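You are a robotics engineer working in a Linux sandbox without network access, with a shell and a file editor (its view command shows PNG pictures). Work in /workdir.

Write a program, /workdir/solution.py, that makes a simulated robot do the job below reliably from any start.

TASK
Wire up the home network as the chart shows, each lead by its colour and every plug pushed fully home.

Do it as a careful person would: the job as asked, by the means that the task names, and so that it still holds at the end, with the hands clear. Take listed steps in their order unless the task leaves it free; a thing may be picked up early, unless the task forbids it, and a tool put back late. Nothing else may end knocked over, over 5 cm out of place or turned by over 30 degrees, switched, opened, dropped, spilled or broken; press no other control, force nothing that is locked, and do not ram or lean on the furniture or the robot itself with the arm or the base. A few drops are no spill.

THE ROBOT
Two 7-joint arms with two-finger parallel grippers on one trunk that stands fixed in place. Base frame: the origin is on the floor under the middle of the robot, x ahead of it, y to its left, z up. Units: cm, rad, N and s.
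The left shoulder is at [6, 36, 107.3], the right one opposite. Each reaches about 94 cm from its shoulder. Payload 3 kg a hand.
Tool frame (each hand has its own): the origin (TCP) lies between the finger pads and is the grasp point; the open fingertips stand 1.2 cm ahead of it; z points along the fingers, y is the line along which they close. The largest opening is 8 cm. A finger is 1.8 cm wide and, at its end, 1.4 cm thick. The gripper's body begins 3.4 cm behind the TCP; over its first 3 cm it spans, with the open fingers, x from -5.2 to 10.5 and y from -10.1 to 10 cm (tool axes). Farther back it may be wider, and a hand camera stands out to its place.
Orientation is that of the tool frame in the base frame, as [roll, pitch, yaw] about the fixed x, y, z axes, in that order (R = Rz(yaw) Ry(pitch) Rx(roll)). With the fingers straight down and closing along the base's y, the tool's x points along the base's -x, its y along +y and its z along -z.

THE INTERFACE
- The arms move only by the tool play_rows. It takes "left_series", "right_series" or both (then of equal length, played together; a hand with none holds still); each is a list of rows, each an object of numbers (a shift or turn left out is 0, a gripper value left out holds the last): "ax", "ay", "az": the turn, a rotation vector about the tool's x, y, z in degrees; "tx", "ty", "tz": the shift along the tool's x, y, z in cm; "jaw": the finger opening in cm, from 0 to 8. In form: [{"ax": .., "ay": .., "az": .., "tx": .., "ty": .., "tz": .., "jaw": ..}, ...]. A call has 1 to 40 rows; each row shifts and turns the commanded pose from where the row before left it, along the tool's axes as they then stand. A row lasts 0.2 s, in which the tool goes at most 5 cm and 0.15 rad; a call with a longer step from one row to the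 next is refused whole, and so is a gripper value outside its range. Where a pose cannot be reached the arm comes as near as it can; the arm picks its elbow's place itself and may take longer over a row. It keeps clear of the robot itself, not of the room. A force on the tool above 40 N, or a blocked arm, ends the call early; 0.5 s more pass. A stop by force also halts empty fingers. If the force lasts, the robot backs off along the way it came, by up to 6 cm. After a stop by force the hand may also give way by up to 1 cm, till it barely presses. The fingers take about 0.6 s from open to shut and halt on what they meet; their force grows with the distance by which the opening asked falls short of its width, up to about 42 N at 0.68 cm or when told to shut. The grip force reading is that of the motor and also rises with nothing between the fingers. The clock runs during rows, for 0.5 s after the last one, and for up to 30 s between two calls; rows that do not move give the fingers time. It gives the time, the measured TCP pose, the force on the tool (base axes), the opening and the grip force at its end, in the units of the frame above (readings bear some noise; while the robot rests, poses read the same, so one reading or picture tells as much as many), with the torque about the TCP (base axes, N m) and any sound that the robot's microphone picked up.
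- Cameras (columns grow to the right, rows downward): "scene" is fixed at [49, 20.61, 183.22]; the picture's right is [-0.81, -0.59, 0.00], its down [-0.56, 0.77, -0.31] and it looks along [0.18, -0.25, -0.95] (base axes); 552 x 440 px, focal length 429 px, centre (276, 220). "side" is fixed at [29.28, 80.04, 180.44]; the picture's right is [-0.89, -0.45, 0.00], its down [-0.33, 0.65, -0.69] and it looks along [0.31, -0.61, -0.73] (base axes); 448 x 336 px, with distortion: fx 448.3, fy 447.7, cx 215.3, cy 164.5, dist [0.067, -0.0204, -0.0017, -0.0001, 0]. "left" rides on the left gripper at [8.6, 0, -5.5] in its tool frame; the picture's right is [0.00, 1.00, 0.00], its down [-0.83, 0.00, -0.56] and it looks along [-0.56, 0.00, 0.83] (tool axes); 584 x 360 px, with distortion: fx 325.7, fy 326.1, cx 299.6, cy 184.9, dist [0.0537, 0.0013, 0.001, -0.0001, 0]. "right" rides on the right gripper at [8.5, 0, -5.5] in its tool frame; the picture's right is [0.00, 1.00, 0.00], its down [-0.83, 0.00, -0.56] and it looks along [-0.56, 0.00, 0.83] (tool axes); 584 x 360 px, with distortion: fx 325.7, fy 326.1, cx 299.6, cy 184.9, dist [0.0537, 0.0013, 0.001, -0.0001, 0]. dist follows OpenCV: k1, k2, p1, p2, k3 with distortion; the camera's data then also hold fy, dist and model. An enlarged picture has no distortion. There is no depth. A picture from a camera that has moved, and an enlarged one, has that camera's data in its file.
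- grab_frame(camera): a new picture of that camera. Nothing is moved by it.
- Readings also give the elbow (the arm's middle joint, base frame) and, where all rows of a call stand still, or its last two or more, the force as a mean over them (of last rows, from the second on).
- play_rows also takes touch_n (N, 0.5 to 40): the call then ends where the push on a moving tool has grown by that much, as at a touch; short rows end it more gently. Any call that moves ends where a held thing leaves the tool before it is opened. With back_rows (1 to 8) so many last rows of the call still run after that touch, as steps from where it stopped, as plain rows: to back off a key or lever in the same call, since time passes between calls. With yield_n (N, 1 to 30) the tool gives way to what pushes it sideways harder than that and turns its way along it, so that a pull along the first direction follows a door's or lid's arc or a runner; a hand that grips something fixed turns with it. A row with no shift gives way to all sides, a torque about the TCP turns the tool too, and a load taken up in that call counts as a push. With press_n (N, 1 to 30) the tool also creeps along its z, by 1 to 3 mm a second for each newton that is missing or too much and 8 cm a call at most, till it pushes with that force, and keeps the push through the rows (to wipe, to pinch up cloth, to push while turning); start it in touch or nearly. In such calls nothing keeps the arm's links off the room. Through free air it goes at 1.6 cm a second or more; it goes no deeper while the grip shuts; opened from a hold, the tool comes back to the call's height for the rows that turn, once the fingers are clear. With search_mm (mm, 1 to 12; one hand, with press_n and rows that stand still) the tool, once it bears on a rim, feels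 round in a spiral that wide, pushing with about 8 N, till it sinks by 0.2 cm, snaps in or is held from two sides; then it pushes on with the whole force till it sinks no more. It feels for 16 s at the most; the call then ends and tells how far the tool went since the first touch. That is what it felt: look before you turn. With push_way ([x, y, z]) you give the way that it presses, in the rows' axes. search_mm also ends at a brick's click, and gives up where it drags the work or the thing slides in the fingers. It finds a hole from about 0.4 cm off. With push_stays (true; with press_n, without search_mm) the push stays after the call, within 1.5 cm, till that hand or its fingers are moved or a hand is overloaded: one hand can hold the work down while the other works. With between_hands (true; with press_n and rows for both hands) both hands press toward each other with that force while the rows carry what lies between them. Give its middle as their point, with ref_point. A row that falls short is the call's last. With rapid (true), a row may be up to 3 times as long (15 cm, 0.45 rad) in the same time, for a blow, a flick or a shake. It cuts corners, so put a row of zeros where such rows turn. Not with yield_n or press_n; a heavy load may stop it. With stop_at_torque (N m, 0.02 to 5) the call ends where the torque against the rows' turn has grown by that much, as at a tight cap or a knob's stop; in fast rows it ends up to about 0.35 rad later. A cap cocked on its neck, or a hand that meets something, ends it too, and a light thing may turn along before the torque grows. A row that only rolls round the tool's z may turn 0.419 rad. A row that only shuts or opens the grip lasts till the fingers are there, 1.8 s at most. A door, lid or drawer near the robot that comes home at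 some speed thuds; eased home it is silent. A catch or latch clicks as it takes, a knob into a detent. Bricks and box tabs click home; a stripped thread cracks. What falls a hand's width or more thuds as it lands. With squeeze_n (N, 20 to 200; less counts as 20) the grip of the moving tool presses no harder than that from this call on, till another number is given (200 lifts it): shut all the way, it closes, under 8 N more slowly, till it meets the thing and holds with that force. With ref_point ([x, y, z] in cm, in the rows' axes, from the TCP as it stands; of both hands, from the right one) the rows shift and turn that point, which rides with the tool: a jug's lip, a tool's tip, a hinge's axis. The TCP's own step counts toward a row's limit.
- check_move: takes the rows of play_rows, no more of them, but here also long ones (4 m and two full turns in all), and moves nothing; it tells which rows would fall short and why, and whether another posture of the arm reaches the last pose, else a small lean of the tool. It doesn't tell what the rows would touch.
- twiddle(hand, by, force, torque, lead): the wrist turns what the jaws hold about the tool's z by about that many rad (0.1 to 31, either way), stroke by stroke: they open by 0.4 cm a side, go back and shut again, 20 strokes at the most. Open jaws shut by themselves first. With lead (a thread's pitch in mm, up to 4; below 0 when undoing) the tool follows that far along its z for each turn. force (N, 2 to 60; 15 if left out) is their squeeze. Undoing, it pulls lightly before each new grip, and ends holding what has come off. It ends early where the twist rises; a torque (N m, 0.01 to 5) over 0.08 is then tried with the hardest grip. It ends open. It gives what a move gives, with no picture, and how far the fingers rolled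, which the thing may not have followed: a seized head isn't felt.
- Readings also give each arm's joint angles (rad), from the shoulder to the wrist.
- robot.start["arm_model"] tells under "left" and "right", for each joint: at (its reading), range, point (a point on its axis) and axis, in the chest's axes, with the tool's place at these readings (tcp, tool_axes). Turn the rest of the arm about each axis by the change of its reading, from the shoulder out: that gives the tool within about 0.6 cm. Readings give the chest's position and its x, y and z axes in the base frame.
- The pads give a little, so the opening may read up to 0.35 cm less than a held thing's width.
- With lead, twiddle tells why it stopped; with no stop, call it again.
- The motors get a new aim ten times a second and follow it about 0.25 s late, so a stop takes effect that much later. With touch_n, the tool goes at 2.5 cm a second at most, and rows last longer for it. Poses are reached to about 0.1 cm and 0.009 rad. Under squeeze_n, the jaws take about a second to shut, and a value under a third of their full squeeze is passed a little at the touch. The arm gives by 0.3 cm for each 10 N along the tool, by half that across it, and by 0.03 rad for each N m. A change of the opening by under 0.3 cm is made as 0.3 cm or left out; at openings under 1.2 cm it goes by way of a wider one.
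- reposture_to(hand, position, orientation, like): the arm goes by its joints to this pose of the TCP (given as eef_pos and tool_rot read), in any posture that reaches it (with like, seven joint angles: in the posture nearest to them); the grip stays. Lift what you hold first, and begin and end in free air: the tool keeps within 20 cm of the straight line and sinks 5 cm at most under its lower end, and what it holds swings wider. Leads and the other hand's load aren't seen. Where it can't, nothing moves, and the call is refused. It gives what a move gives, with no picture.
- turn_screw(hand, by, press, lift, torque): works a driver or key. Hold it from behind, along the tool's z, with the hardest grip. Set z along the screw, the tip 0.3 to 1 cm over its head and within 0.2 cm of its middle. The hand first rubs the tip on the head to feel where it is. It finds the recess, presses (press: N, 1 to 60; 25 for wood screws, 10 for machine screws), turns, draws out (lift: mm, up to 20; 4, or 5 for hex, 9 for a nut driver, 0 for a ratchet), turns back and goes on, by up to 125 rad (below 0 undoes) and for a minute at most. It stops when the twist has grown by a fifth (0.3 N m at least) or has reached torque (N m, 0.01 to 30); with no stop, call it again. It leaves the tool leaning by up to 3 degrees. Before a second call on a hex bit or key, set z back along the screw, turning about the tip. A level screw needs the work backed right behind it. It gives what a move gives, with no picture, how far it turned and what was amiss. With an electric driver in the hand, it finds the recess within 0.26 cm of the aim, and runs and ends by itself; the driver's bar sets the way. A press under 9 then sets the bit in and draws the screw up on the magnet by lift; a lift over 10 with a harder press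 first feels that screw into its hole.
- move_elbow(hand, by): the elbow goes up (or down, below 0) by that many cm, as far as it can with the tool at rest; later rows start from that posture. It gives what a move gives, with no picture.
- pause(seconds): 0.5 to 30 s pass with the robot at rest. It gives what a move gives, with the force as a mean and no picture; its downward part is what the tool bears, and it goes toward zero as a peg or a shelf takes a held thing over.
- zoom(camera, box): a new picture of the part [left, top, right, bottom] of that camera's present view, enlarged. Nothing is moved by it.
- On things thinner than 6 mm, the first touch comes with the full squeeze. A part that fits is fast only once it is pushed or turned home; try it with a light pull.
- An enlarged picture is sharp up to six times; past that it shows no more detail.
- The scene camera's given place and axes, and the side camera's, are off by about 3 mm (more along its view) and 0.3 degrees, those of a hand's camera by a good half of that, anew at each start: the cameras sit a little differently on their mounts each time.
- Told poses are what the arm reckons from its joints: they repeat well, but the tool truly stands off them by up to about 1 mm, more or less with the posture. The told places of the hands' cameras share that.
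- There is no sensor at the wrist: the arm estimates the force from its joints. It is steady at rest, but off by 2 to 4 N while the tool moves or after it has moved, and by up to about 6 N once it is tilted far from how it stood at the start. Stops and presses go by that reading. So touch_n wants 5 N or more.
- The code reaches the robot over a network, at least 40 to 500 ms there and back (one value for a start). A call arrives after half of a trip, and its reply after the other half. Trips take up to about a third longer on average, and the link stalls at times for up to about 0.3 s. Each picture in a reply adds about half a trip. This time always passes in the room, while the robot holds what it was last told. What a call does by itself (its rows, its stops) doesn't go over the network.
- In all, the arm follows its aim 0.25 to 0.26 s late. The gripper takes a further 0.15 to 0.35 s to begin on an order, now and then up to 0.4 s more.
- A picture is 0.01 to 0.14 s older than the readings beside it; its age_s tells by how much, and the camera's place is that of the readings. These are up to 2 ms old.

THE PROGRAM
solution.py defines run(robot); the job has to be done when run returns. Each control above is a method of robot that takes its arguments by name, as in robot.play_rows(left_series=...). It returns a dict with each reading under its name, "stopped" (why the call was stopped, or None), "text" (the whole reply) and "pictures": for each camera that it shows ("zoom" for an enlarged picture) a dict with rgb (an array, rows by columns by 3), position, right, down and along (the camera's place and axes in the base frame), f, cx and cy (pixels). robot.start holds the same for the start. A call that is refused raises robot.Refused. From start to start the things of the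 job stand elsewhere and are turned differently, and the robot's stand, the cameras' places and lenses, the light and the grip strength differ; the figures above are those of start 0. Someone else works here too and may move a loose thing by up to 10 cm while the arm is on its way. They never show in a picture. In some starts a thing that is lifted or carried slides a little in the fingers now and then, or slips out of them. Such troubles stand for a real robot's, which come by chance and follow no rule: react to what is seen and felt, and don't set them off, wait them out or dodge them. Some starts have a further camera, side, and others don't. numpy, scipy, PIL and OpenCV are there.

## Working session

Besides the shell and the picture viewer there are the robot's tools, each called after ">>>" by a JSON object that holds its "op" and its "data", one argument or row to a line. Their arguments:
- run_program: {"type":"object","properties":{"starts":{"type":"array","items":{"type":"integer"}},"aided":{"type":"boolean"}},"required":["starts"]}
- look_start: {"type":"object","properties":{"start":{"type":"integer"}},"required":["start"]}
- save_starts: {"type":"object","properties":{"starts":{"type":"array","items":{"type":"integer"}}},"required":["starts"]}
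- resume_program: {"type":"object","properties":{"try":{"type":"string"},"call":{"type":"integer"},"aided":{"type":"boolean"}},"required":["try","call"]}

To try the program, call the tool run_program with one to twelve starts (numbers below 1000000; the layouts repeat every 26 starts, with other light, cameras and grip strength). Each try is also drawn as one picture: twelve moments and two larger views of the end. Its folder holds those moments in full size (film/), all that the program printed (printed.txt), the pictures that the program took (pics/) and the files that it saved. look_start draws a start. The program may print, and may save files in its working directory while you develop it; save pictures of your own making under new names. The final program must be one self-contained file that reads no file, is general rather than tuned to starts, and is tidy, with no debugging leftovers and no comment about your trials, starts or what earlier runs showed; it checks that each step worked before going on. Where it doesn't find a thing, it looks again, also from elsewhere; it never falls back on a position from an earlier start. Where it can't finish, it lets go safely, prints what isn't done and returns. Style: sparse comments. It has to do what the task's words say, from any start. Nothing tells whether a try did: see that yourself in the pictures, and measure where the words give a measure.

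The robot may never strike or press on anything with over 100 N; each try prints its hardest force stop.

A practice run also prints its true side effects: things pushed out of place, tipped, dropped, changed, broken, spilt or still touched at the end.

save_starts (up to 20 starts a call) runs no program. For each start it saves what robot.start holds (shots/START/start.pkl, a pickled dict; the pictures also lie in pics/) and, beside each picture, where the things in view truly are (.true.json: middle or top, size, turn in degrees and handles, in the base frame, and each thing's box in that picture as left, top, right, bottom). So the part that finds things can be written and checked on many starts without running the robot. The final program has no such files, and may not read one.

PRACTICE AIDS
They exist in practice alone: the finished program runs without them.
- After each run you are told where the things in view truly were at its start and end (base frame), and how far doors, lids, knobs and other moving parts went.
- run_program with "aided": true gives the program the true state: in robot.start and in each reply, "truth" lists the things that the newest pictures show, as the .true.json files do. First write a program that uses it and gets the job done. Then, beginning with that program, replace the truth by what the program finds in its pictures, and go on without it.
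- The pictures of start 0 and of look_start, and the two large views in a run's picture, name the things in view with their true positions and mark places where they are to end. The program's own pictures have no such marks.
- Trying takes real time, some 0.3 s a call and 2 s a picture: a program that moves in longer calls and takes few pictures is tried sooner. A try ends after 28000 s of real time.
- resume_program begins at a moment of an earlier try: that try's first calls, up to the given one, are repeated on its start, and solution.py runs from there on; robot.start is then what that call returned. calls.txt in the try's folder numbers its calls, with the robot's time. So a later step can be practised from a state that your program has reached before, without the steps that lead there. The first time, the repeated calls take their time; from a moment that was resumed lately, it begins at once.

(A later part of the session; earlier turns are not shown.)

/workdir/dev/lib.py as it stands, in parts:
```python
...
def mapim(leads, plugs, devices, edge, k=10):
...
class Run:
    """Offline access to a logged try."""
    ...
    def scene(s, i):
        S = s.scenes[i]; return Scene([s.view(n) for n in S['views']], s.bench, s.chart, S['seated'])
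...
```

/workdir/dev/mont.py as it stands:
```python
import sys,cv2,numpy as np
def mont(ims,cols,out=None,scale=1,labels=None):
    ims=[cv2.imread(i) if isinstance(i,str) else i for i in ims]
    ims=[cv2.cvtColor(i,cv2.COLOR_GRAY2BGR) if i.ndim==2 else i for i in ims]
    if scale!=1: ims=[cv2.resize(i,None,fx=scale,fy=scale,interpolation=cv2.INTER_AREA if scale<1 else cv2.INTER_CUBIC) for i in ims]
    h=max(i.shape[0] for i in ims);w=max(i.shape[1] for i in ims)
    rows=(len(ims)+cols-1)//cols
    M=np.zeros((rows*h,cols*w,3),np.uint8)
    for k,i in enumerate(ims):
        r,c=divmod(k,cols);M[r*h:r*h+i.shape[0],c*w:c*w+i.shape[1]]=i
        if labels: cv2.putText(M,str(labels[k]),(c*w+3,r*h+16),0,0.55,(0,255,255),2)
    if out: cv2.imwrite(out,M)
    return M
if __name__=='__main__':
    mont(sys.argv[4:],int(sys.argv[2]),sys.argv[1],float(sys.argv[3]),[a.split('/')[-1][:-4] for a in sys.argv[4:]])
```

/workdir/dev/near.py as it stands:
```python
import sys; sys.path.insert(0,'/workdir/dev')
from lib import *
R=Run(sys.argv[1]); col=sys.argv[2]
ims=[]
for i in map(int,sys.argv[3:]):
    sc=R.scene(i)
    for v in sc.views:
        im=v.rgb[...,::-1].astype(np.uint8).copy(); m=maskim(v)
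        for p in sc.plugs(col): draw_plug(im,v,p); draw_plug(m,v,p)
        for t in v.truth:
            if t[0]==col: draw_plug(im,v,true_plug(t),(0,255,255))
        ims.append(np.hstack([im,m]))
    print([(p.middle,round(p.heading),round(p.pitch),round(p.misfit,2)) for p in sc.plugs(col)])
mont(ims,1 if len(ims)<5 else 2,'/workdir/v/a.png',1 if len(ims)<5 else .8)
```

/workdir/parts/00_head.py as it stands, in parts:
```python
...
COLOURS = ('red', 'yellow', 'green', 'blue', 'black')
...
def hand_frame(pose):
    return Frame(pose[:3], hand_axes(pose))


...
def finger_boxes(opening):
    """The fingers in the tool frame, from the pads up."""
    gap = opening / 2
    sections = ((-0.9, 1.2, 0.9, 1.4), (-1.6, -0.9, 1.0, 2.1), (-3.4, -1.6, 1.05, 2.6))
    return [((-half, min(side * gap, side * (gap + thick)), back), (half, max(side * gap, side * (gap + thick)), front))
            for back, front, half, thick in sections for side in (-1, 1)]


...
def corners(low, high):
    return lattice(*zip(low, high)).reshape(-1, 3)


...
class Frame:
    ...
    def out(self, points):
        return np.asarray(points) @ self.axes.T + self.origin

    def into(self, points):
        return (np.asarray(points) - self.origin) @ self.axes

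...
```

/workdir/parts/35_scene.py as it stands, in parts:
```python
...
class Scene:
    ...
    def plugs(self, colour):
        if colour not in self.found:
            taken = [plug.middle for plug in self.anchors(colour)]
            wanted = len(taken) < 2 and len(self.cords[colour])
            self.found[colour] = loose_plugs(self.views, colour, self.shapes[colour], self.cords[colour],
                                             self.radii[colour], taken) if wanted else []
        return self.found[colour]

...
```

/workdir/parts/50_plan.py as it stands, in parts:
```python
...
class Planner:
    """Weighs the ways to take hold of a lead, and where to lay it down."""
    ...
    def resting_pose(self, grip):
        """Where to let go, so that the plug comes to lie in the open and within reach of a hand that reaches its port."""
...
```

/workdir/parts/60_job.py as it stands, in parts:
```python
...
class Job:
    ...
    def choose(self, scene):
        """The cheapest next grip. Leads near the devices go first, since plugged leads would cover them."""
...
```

```bash
cd /workdir; python3 dev/near.py data/010_start21 black 10; cp v/a.png v/b.png;  python3 dev/near.py data/010_start2 blue 0; grep -E "SCENE|CHOOSE|CONFIRM|TAKE|PLUGIN|REST|impass|Trace|Error" data/010_start21/log.txt | cut -c1-120
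```

```text
[(array([-17.59, -43.85,   0.59]), -93, 3, np.float64(0.04))]
[(array([ -6.82, -45.59,   0.52]), 107, 9, np.float64(0.05)), (array([  0.79, -82.97,   0.49]), 114, 16, np.float64(0.08))]
SCENE 0 #14 r36 [] red(-6,9,0.6 h89 p-1 m0.03) red(-6,-30,0.5 h-92 p5 m0.06) yel(-11,4,0.6 h79 p1 m0.03) yel(-18,-34,0.9
  CHOOSE blue pinch port6 right cost9.6 [ -5.4 -51.2   1.5 -23.4  25. ] open5.5 behind2.4 flip180
  CONFIRM blue pinch port6 right cost10.7 [ -5.3 -51.9   1.5 -22.9  25. ] open5.5 behind2.9 flip180
  TAKE True
  REST [-13.   -60.86   2.07 -92.    25.     0.  ]
SCENE 2 #40 r96 [] red(-6,9,0.6 h89 p0 m0.03) red(-6,-30,0.7 h-92 p5 m0.06) yel(-11,4,0.6 h79 p1 m0.03) yel(-18,-34,0.9 
  CHOOSE red direct port0 left cost1.5 [-6.3  7.9  1.5 89.5 10.3] open2.8 behind0.0 flip0
  CONFIRM red direct port0 left cost1.5 [-6.3  8.1  1.5 90.4  9.7] open2.8 behind0.0 flip0
  TAKE True
  PLUGIN True
SCENE 4 #71 r173 [0] red(-6,-29,0.6 h-78 p2 m0.04) yel(-11,4,0.6 h79 p0 m0.03) yel(-18,-34,0.9 h-105 p11 m0.07 ERR -0.2,
  CHOOSE red pinch port2 left cost12.5 [-11.   -3.4   2.4  45.5   5. ] open1.6 behind25.6 flip180
  CONFIRM red pinch port2 left cost13.6 [-11.2  -3.2   2.6  44.7   5. ] open1.6 behind25.6 flip180
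  TAKE True
  REST [-10.     2.81   2.83 117.32   5.     0.  ]
SCENE 8 #106 r260 [0] red(-6,-23,0.8 h-70 p4 m0.07) yel(-11,4,0.6 h78 p-0 m0.03) yel(-18,-34,0.9 h-107 p16 m0.06 ERR -0.
  CHOOSE red pinch port2 left cost8.8 [-12.2  -9.8   1.3 -65.6   5. ] open1.6 behind11.8 flip0
  CONFIRM red pinch port2 left cost9.9 [-12.4  -9.5   1.3 -65.    5. ] open1.6 behind12.2 flip0
  TAKE True
  REST [-19.     1.01   1.87 -24.4    5.     0.  ]
SCENE 10 #130 r314 [0] red(-15,-10,0.8 h-70 p-7 m0.05) yel(-11,4,0.5 h79 p-0 m0.03) yel(-18,-34,0.9 h-106 p13 m0.06 ERR 
  CHOOSE blue direct port6 right cost1.7 [-13.1 -56.    1.6  93.7  21. ] open3.1 behind0.0 flip0
Traceback (most recent call last):
```

View /workdir/v/b.png

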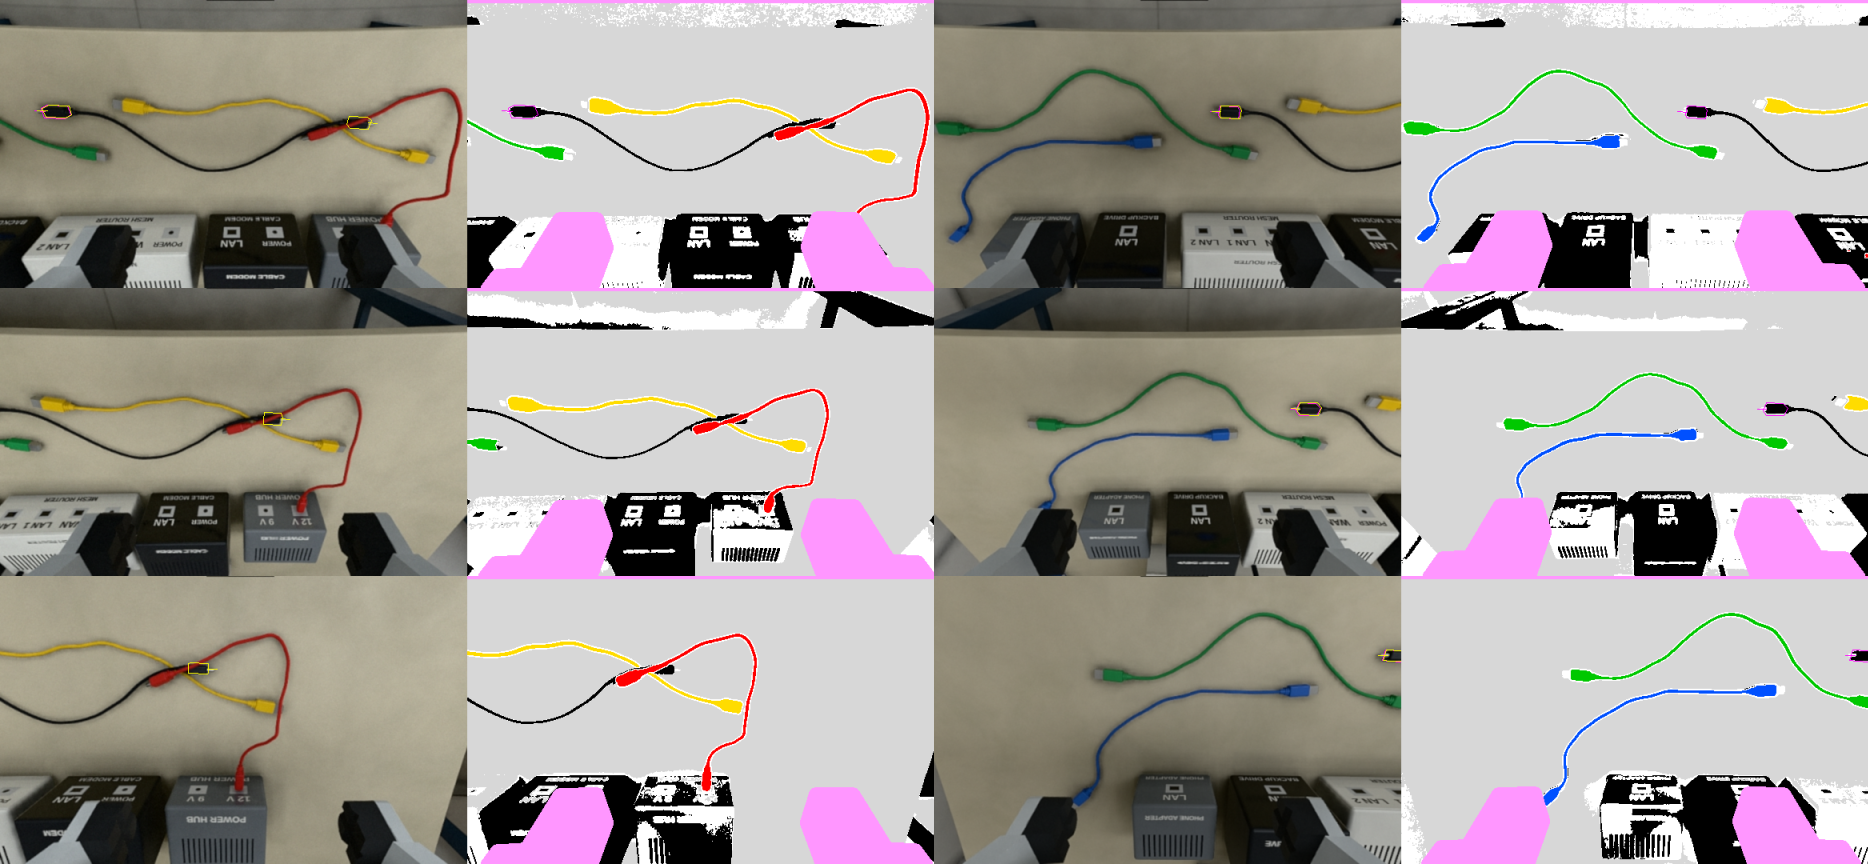

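```bash
cd /workdir; cat >> dev/lib.py <<'E'
class FakeRig:
    def __init__(s, R): s.R = R
    def shoulder(s, h): return s.R.W.into(s.R.cal['shoulders'][h])
    def passable(s, *a): return True
def job_of(R, i):
    J = Job.__new__(Job); S = R.scenes[i]
    J.rig = FakeRig(R); J.bench = R.bench; J.chart = R.chart; J.seated = set(S['seated']); J.setbacks = dict(S['setbacks']); J.misses = list(S['misses']); return J
def scene_map(sc, grips=(), rests=(), k=10):
    im = mapim({c: (sc.cords[c], sc.radii[c]) for c in COLOURS}, [p for c in COLOURS for p in sc.plugs(c)], sc.bench.devices, sc.bench.table[0][0], k)
    P = lambda p: (int((35 - p[1]) * k), int((14 - p[0]) * k))
    for pose, op, col in [(g.pose, g.opening, (200, 0, 200)) for g in grips if g] + [(r, .5, (0, 140, 255)) for r in rests]:
        for lo, hi in finger_boxes(op)[:2] + [((-2, -10.1, -4), (2, 10.1, -3.4))]:
            cv2.polylines(im, [cv2.convexHull(np.array([P(q) for q in hand_frame(pose).out(corners(lo, hi))], np.int32))], True, col, 1)
    return im[4 * k:46 * k, 10 * k:130 * k]
def gs(g): return g and '%s %s port%d %s cost%.1f %s open%.1f behind%.1f flip%d' % (g.colour, 'direct' if g.direct else 'pinch' if g.strand else 'body', g.port, g.hand, g.cost, g.pose[:5].round(1), g.opening, g.behind, g.turned)
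E
cat > dev/maps.py <<'E'
"""Top-down maps of logged overview scenes with the grip that the present planner picks."""
import sys; sys.path.insert(0,'/workdir/dev')
from lib import *
R=Run(sys.argv[1]); idx=list(map(int,sys.argv[2:])) or [i for i,S in enumerate(R.scenes) if len(S['views'])>3]
ims=[]
for i in idx:
    sc=R.scene(i); J=job_of(R,i); g=J.choose(sc); print(i,gs(g))
    rest=[Planner(J.rig,sc,J.misses).resting_pose(g)] if g and not g.direct else []
    ims.append(scene_map(sc,[g],rest,10 if len(idx)<7 else 6))
mont(ims,1 if len(idx)<4 else 2 if len(idx)<15 else 3,'/workdir/v/a.png',1,idx)
E
python3 dev/maps.py data/010_start21 0 4 8 10; sed -n '/SCENE 4/,/SCENE 8/p' data/010_start21/log.txt | cut -c1-220
```

```text
0 blue pinch port6 right cost9.6 [ -5.4 -51.3   1.5 -22.6  25. ] open5.5 behind2.4 flip180
4 red pinch port2 left cost12.7 [ -11.    -3.4    2.4 -132.9    5. ] open1.6 behind25.6 flip0
8 red pinch port2 left cost8.8 [-12.1  -9.8   1.3 -66.1   5. ] open1.6 behind11.7 flip0
10 blue direct port6 right cost1.7 [-13.1 -56.    1.6  93.9  21.5] open3.1 behind0.0 flip0
SCENE 4 #71 r173 [0] red(-6,-29,0.6 h-78 p2 m0.04) yel(-11,4,0.6 h79 p0 m0.03) yel(-18,-34,0.9 h-105 p11 m0.07 ERR -0.2,-0.0,0.3,-4,11) gre(-15,-80,0.5 h-96 p1 m0.03) gre(-12,-42,0.7 h79 p2 m0.04) blu(4,-86,0.6 h-47 p-2 
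  CHOOSE red pinch port2 left cost12.5 [-11.   -3.4   2.4  45.5   5. ] open1.6 behind25.6 flip180
   #82 t98 l 6 [-10.99  -3.36   9.42  45.66   4.98  -0.21] w 7.98 F [-2. -1.  0.]     
  near 5 #81 r181 [0] red(3,4,0.7 h179 p4 m0.13 ERR 5.1,3.6,-3.5,179,1) yel(-11,4,0.5 h79 p-0 m0.02) 
   #88 t106 l 6 [-13.9   -9.41   8.31 -75.13   5.39  -0.09] w 7.98 F [2. 2. 0.]     
  near 6 #87 r190 [0] red(-6,-29,0.6 h-78 p-0 m0.01) yel(-19,-34,0.7 h-100 p-2 m0.02) bla(-16,-5,0.5 h88 p4 m0.04) 
   #93 t111 l 6 [ -10.92   -3.42    9.19 -125.03    4.58    0.09] w 7.98 F [0. 0. 0.]     
  near 7 #92 r196 [0] red(-6,-28,0.6 h92 p0 m0.10 ERR -1.0,-0.3,0.0,170,0) yel(-11,4,0.6 h-101 p-1 m0.04 ERR -0.2,0.1,-0.0,180,1) bla(-16,-6,0.5 h89 p-2 m0.05 ERR -0.3,-0.0,-0.0,2,1) 
  CONFIRM red pinch port2 left cost13.6 [-11.2  -3.2   2.6  44.7   5. ] open1.6 behind25.6 flip180
   #96 t116 l 18 [-10.99  -3.33   9.7  -21.9    4.7   -0.21] w 1.57 F [-1.  0. -0.]     
   #97 t120 l 17 [-11.17  -3.27   4.86  44.57   4.81   0.02] w 1.57 F [-0.  0.  2.]     
   #98 t122 l 6 [-11.13  -3.13   2.59  44.57   4.81   0.02] w 1.57 F [ 0. -0.  1.] {'touch_n': 8}    
   #99 t123 l 1 [-11.12  -3.13   2.59  44.57   4.81   0.02] w 0.31 F [ 0. -0.  1.]     
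  TAKE True
  REST [-10.     2.81   2.83 117.32   5.     0.  ]
   #100 t126 l 12 [-10.41   0.28   7.22  88.46   4.81  -0.09] w 0.31 F [ 2. -1. -2.]     
   #101 t129 l 11 [ -9.5    2.2    3.24 116.99   4.7   -0.72] w 0.31 F [10. -8.  4.]     
   #102 t131 l 1 [ -9.28   1.99   3.51 116.99   4.7   -0.84] w 2.21 F [ 1. -0.  2.]     
   #103 t134 l 9 [ -9.42   1.89  14.34 117.68   0.29  -0.38] w 2.21 F [-1.  1.  0.]     
SCENE 8 #106 r260 [0] red(-6,-23,0.8 h-70 p4 m0.07) yel(-11,4,0.6 h78 p-0 m0.03) yel(-18,-34,0.9 h-107 p16 m0.06 ERR -0.2,-0.1,0.4,-6,16) gre(-15,-80,0.5 h-96 p2 m0.03) gre(-12,-42,0.7 h81 p5 m0.04) blu(4,-86,0.8 h-44 p-
```

View /workdir/v/a.png

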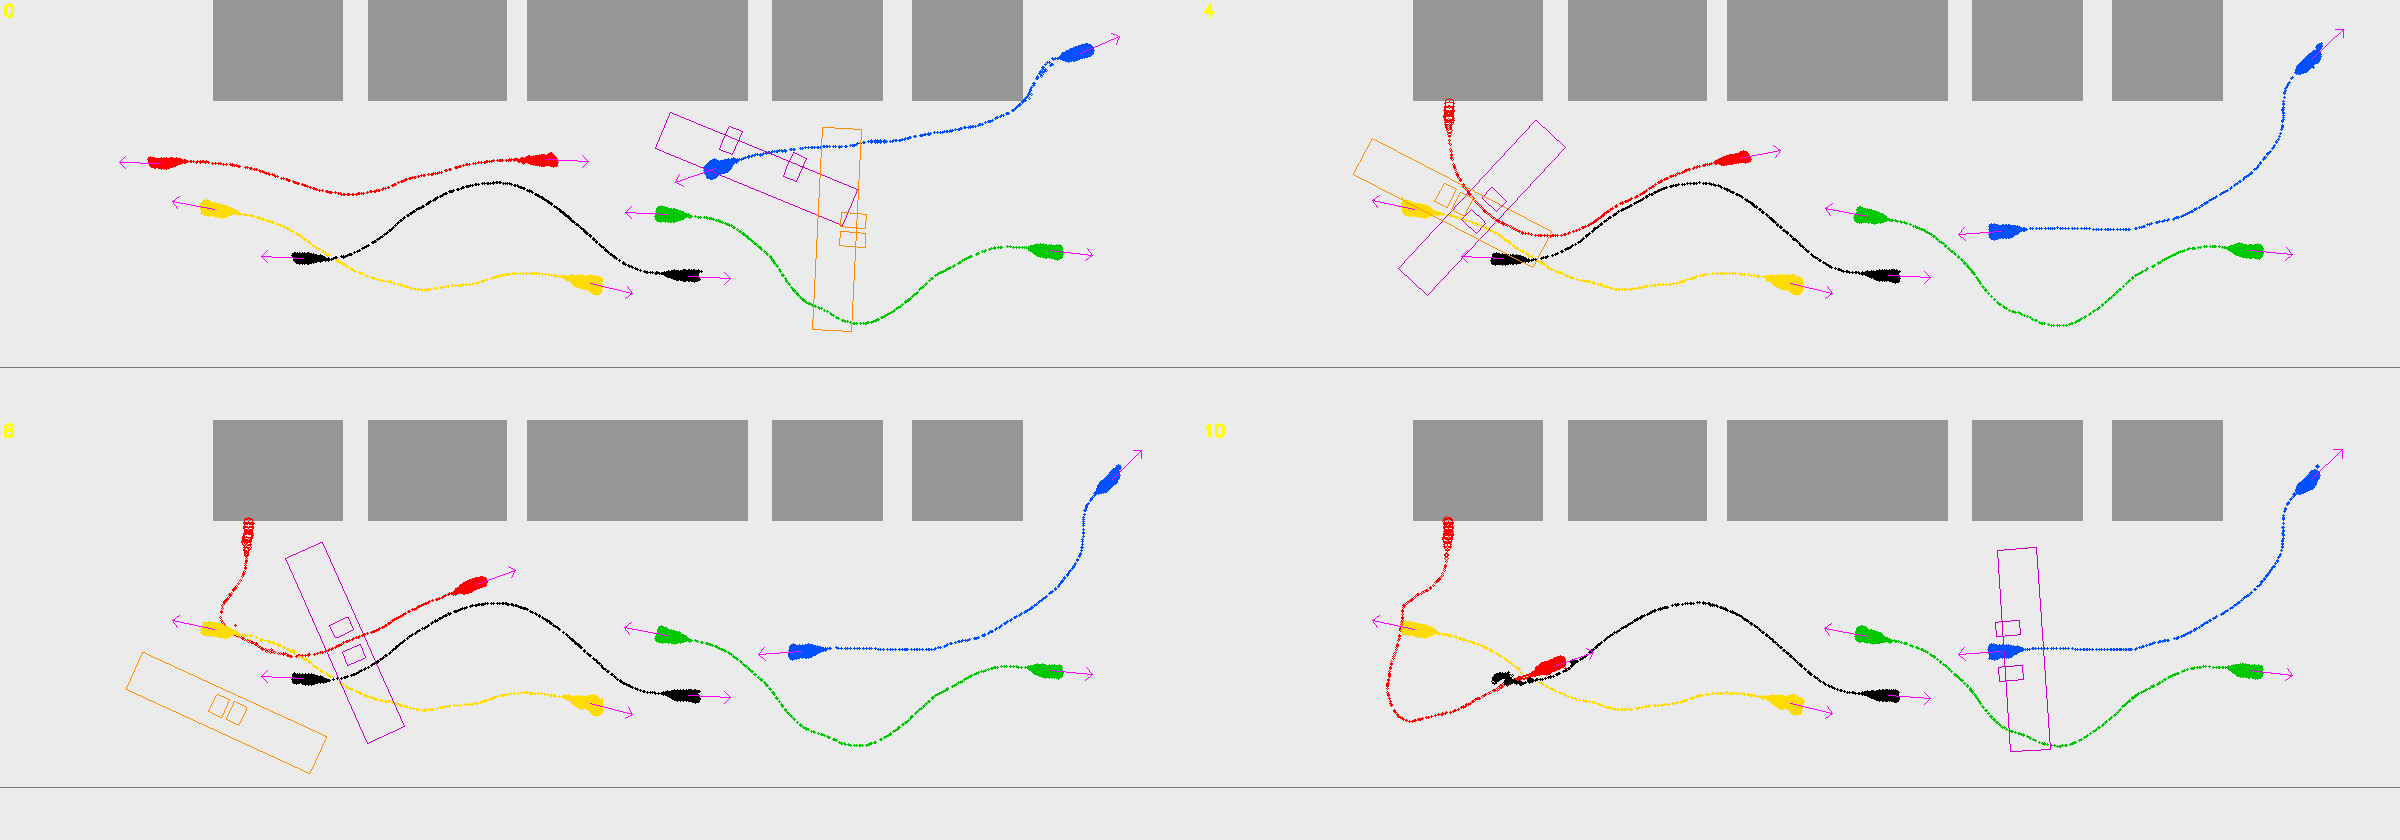

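```bash
cd /workdir; python3 dev/maps.py data/010_start0 0 2 4 6 8 10 12 14 16 18 20 22 24 26; grep -E "CONFIRM|impass" data/010_start0/log.txt | cut -c1-200
```

```text
0 red direct port0 left cost1.7 [-4.   7.7  1.5 90.7 11.6] open2.8 behind0.0 flip0
2 red pinch port2 right cost6.7 [ -7.4 -23.1   1.3 -25.6   5. ] open3.0 behind3.3 flip0
4 red pinch port2 left cost8.0 [-19.1 -10.7   1.3 -62.4   5. ] open1.6 behind7.3 flip0
6 red direct port2 left cost1.6 [-12.7 -15.2   1.6 -46.   18.7] open2.8 behind0.0 flip0
8 blue pinch port6 right cost7.0 [ -9.3 -44.5   1.3  46.1   5. ] open3.0 behind4.4 flip0
10 yellow direct port5 right cost3.2 [-17.2 -37.    1.5 -90.6  16.8] open2.6 behind0.0 flip0
12 yellow direct port3 right cost1.9 [-12.3  -7.1   1.6  83.4  23. ] open3.1 behind0.0 flip0
14 blue direct port6 right cost1.4 [-12.3 -41.7   1.5  53.6  10.6] open3.1 behind0.0 flip0
16 blue pinch port8 right cost5.6 [-10.7 -66.4   1.3 -74.8   5. ] open1.6 behind1.1 flip0
18 blue direct port8 right cost3.6 [-15.3 -64.7   1.6 -71.1  31. ] open3.1 behind0.0 flip0
20 black direct port1 left cost1.4 [-19.1   9.3   1.5  89.5  10.7] open2.8 behind0.0 flip0
22 black pinch port4 left cost6.8 [-17.2 -20.    1.3 -62.    5. ] open1.6 behind6.2 flip0
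24 black direct port4 right cost3.8 [-12.9 -27.2   1.7 -69.9  -2.4] open2.8 behind0.0 flip0
26 black direct port4 left cost2.4 [-18.6 -20.4   1.6 -78.6  25.7] open2.8 behind0.0 flip0
  CONFIRM red direct port0 left cost1.9 [-3.8  7.1  1.4 89.6 -1. ] open2.8 behind0.0 flip0
  CONFIRM red pinch port2 right cost7.6 [ -6.9 -23.6   1.3 -25.4   5. ] open3.0 behind2.5 flip0
  CONFIRM red pinch port2 left cost8.8 [-19.1 -10.4   1.3 -62.7   5. ] open1.6 behind7.5 flip0
  CONFIRM red direct port2 left cost1.5 [-12.8 -15.    1.6 -46.4  16.7] open2.8 behind0.0 flip0
  CONFIRM blue pinch port6 right cost8.1 [ -9.3 -44.8   1.3  45.3   5. ] open3.0 behind4.5 flip0
  CONFIRM yellow direct port5 right cost2.7 [-16.9 -36.9   1.5 -87.5  12.6] open2.6 behind0.0 flip0
   impassable right [-12.3   -7.1    1.57  82.91  21.78   0.  ] right hand would fall short: row 3, 4, 6, 7 (row 3: the arm would meet the other arm; short by 8.9 cm and 0.209 rad; another posture of 
   impassable right [-12.06  -7.21   1.55  82.64  19.14   0.  ] right hand would fall short: row 2, 3, 4, 5, 6, 7, 8, 9, 10 (row 2: the arm would meet the other arm; short by 4.2 cm and 0.087 rad; no 
  CONFIRM yellow direct port3 left cost1.9 [-12.1  -7.2   1.5  82.6  14.1] open3.1 behind0.0 flip0
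  CONFIRM blue direct port6 right cost1.4 [-12.2 -41.9   1.5  54.2  10.3] open3.1 behind0.0 flip0
  CONFIRM blue pinch port8 right cost7.0 [-11.  -64.3   1.3 -72.3   5. ] open1.6 behind3.3 flip0
   impassable right [-15.36 -64.63   1.61 -70.33  31.     0.  ] right hand would fall short: row 6 (row 6: joint 2, 7 at its end (1 is at the shoulder); short by 1.2 cm and 0.017 rad; another posture 
  CONFIRM blue direct port8 right cost2.9 [-15.2 -64.4   1.6 -69.9  29.7] open3.1 behind0.0 flip0
   impassable right [-15.48 -26.72   1.62 -87.11   1.55   0.  ] right hand would fall short: row 3, 4, 5, 6, 7 (row 3: joint 1, 7 at its end (1 is at the shoulder); short by 5.8 cm and 0.175 rad; anot
  CONFIRM black direct port1 left cost1.4 [-18.8   9.2   1.5  89.1  14.6] open2.8 behind0.0 flip0
  CONFIRM black pinch port4 left cost7.4 [-16.7 -20.6   1.3 -64.6   5. ] open1.6 behind5.4 flip0
   impassable right [-12.93 -27.2    1.68 -69.99  -2.25   0.  ] right hand would fall short: row 3, 4, 5, 6, 7 (row 3: joint 1, 7 at its end (1 is at the shoulder); short by 1.5 cm and 0.035 rad; anot
   impassable right [-12.93 -27.2    1.68 -69.99  -2.25   0.  ] right hand would fall short: row 3, 4, 5 (row 3: joint 1, 7 at its end (1 is at the shoulder); short by 1.5 cm and 0.035 rad; another po
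   impassable right [-12.88 -26.92   1.81 -70.18  -3.01   0.  ] right hand would fall short: row 2, 3, 4, 5, 6, 7, 8, 9, 10 (row 2: the arm would meet the other arm; short by 1.8 cm and 0.052 rad; no 
   impassable right [-12.68 -27.49   1.78 -70.18  -3.01   0.  ] right hand would fall short: row 2, 3, 4, 5 (row 2: the arm would meet the other arm; short by 1.3 cm and 0.035 rad; no clear posture re
  CONFIRM black body port4 left cost8.3 [-12.7 -27.5   1.8 -70.2  -3. ] open2.8 behind0.0 flip0
  CONFIRM black direct port4 left cost2.1 [-18.5 -20.2   1.6 -78.1  27.7] open2.8 behind0.0 flip0
  CONFIRM green direct port9 right cost1.4 [-19.5 -75.2   1.5 -88.   10.5] open3.1 behind0.0 flip0
  CONFIRM green direct port7 right cost1.3 [-19.9 -45.3   1.5 109.9  11.3] open3.1 behind0.0 flip0
  CONFIRM green direct port7 right cost1.4 [-18.2 -56.6   1.5  73.   10.1] open3.1 behind0.0 flip0
```

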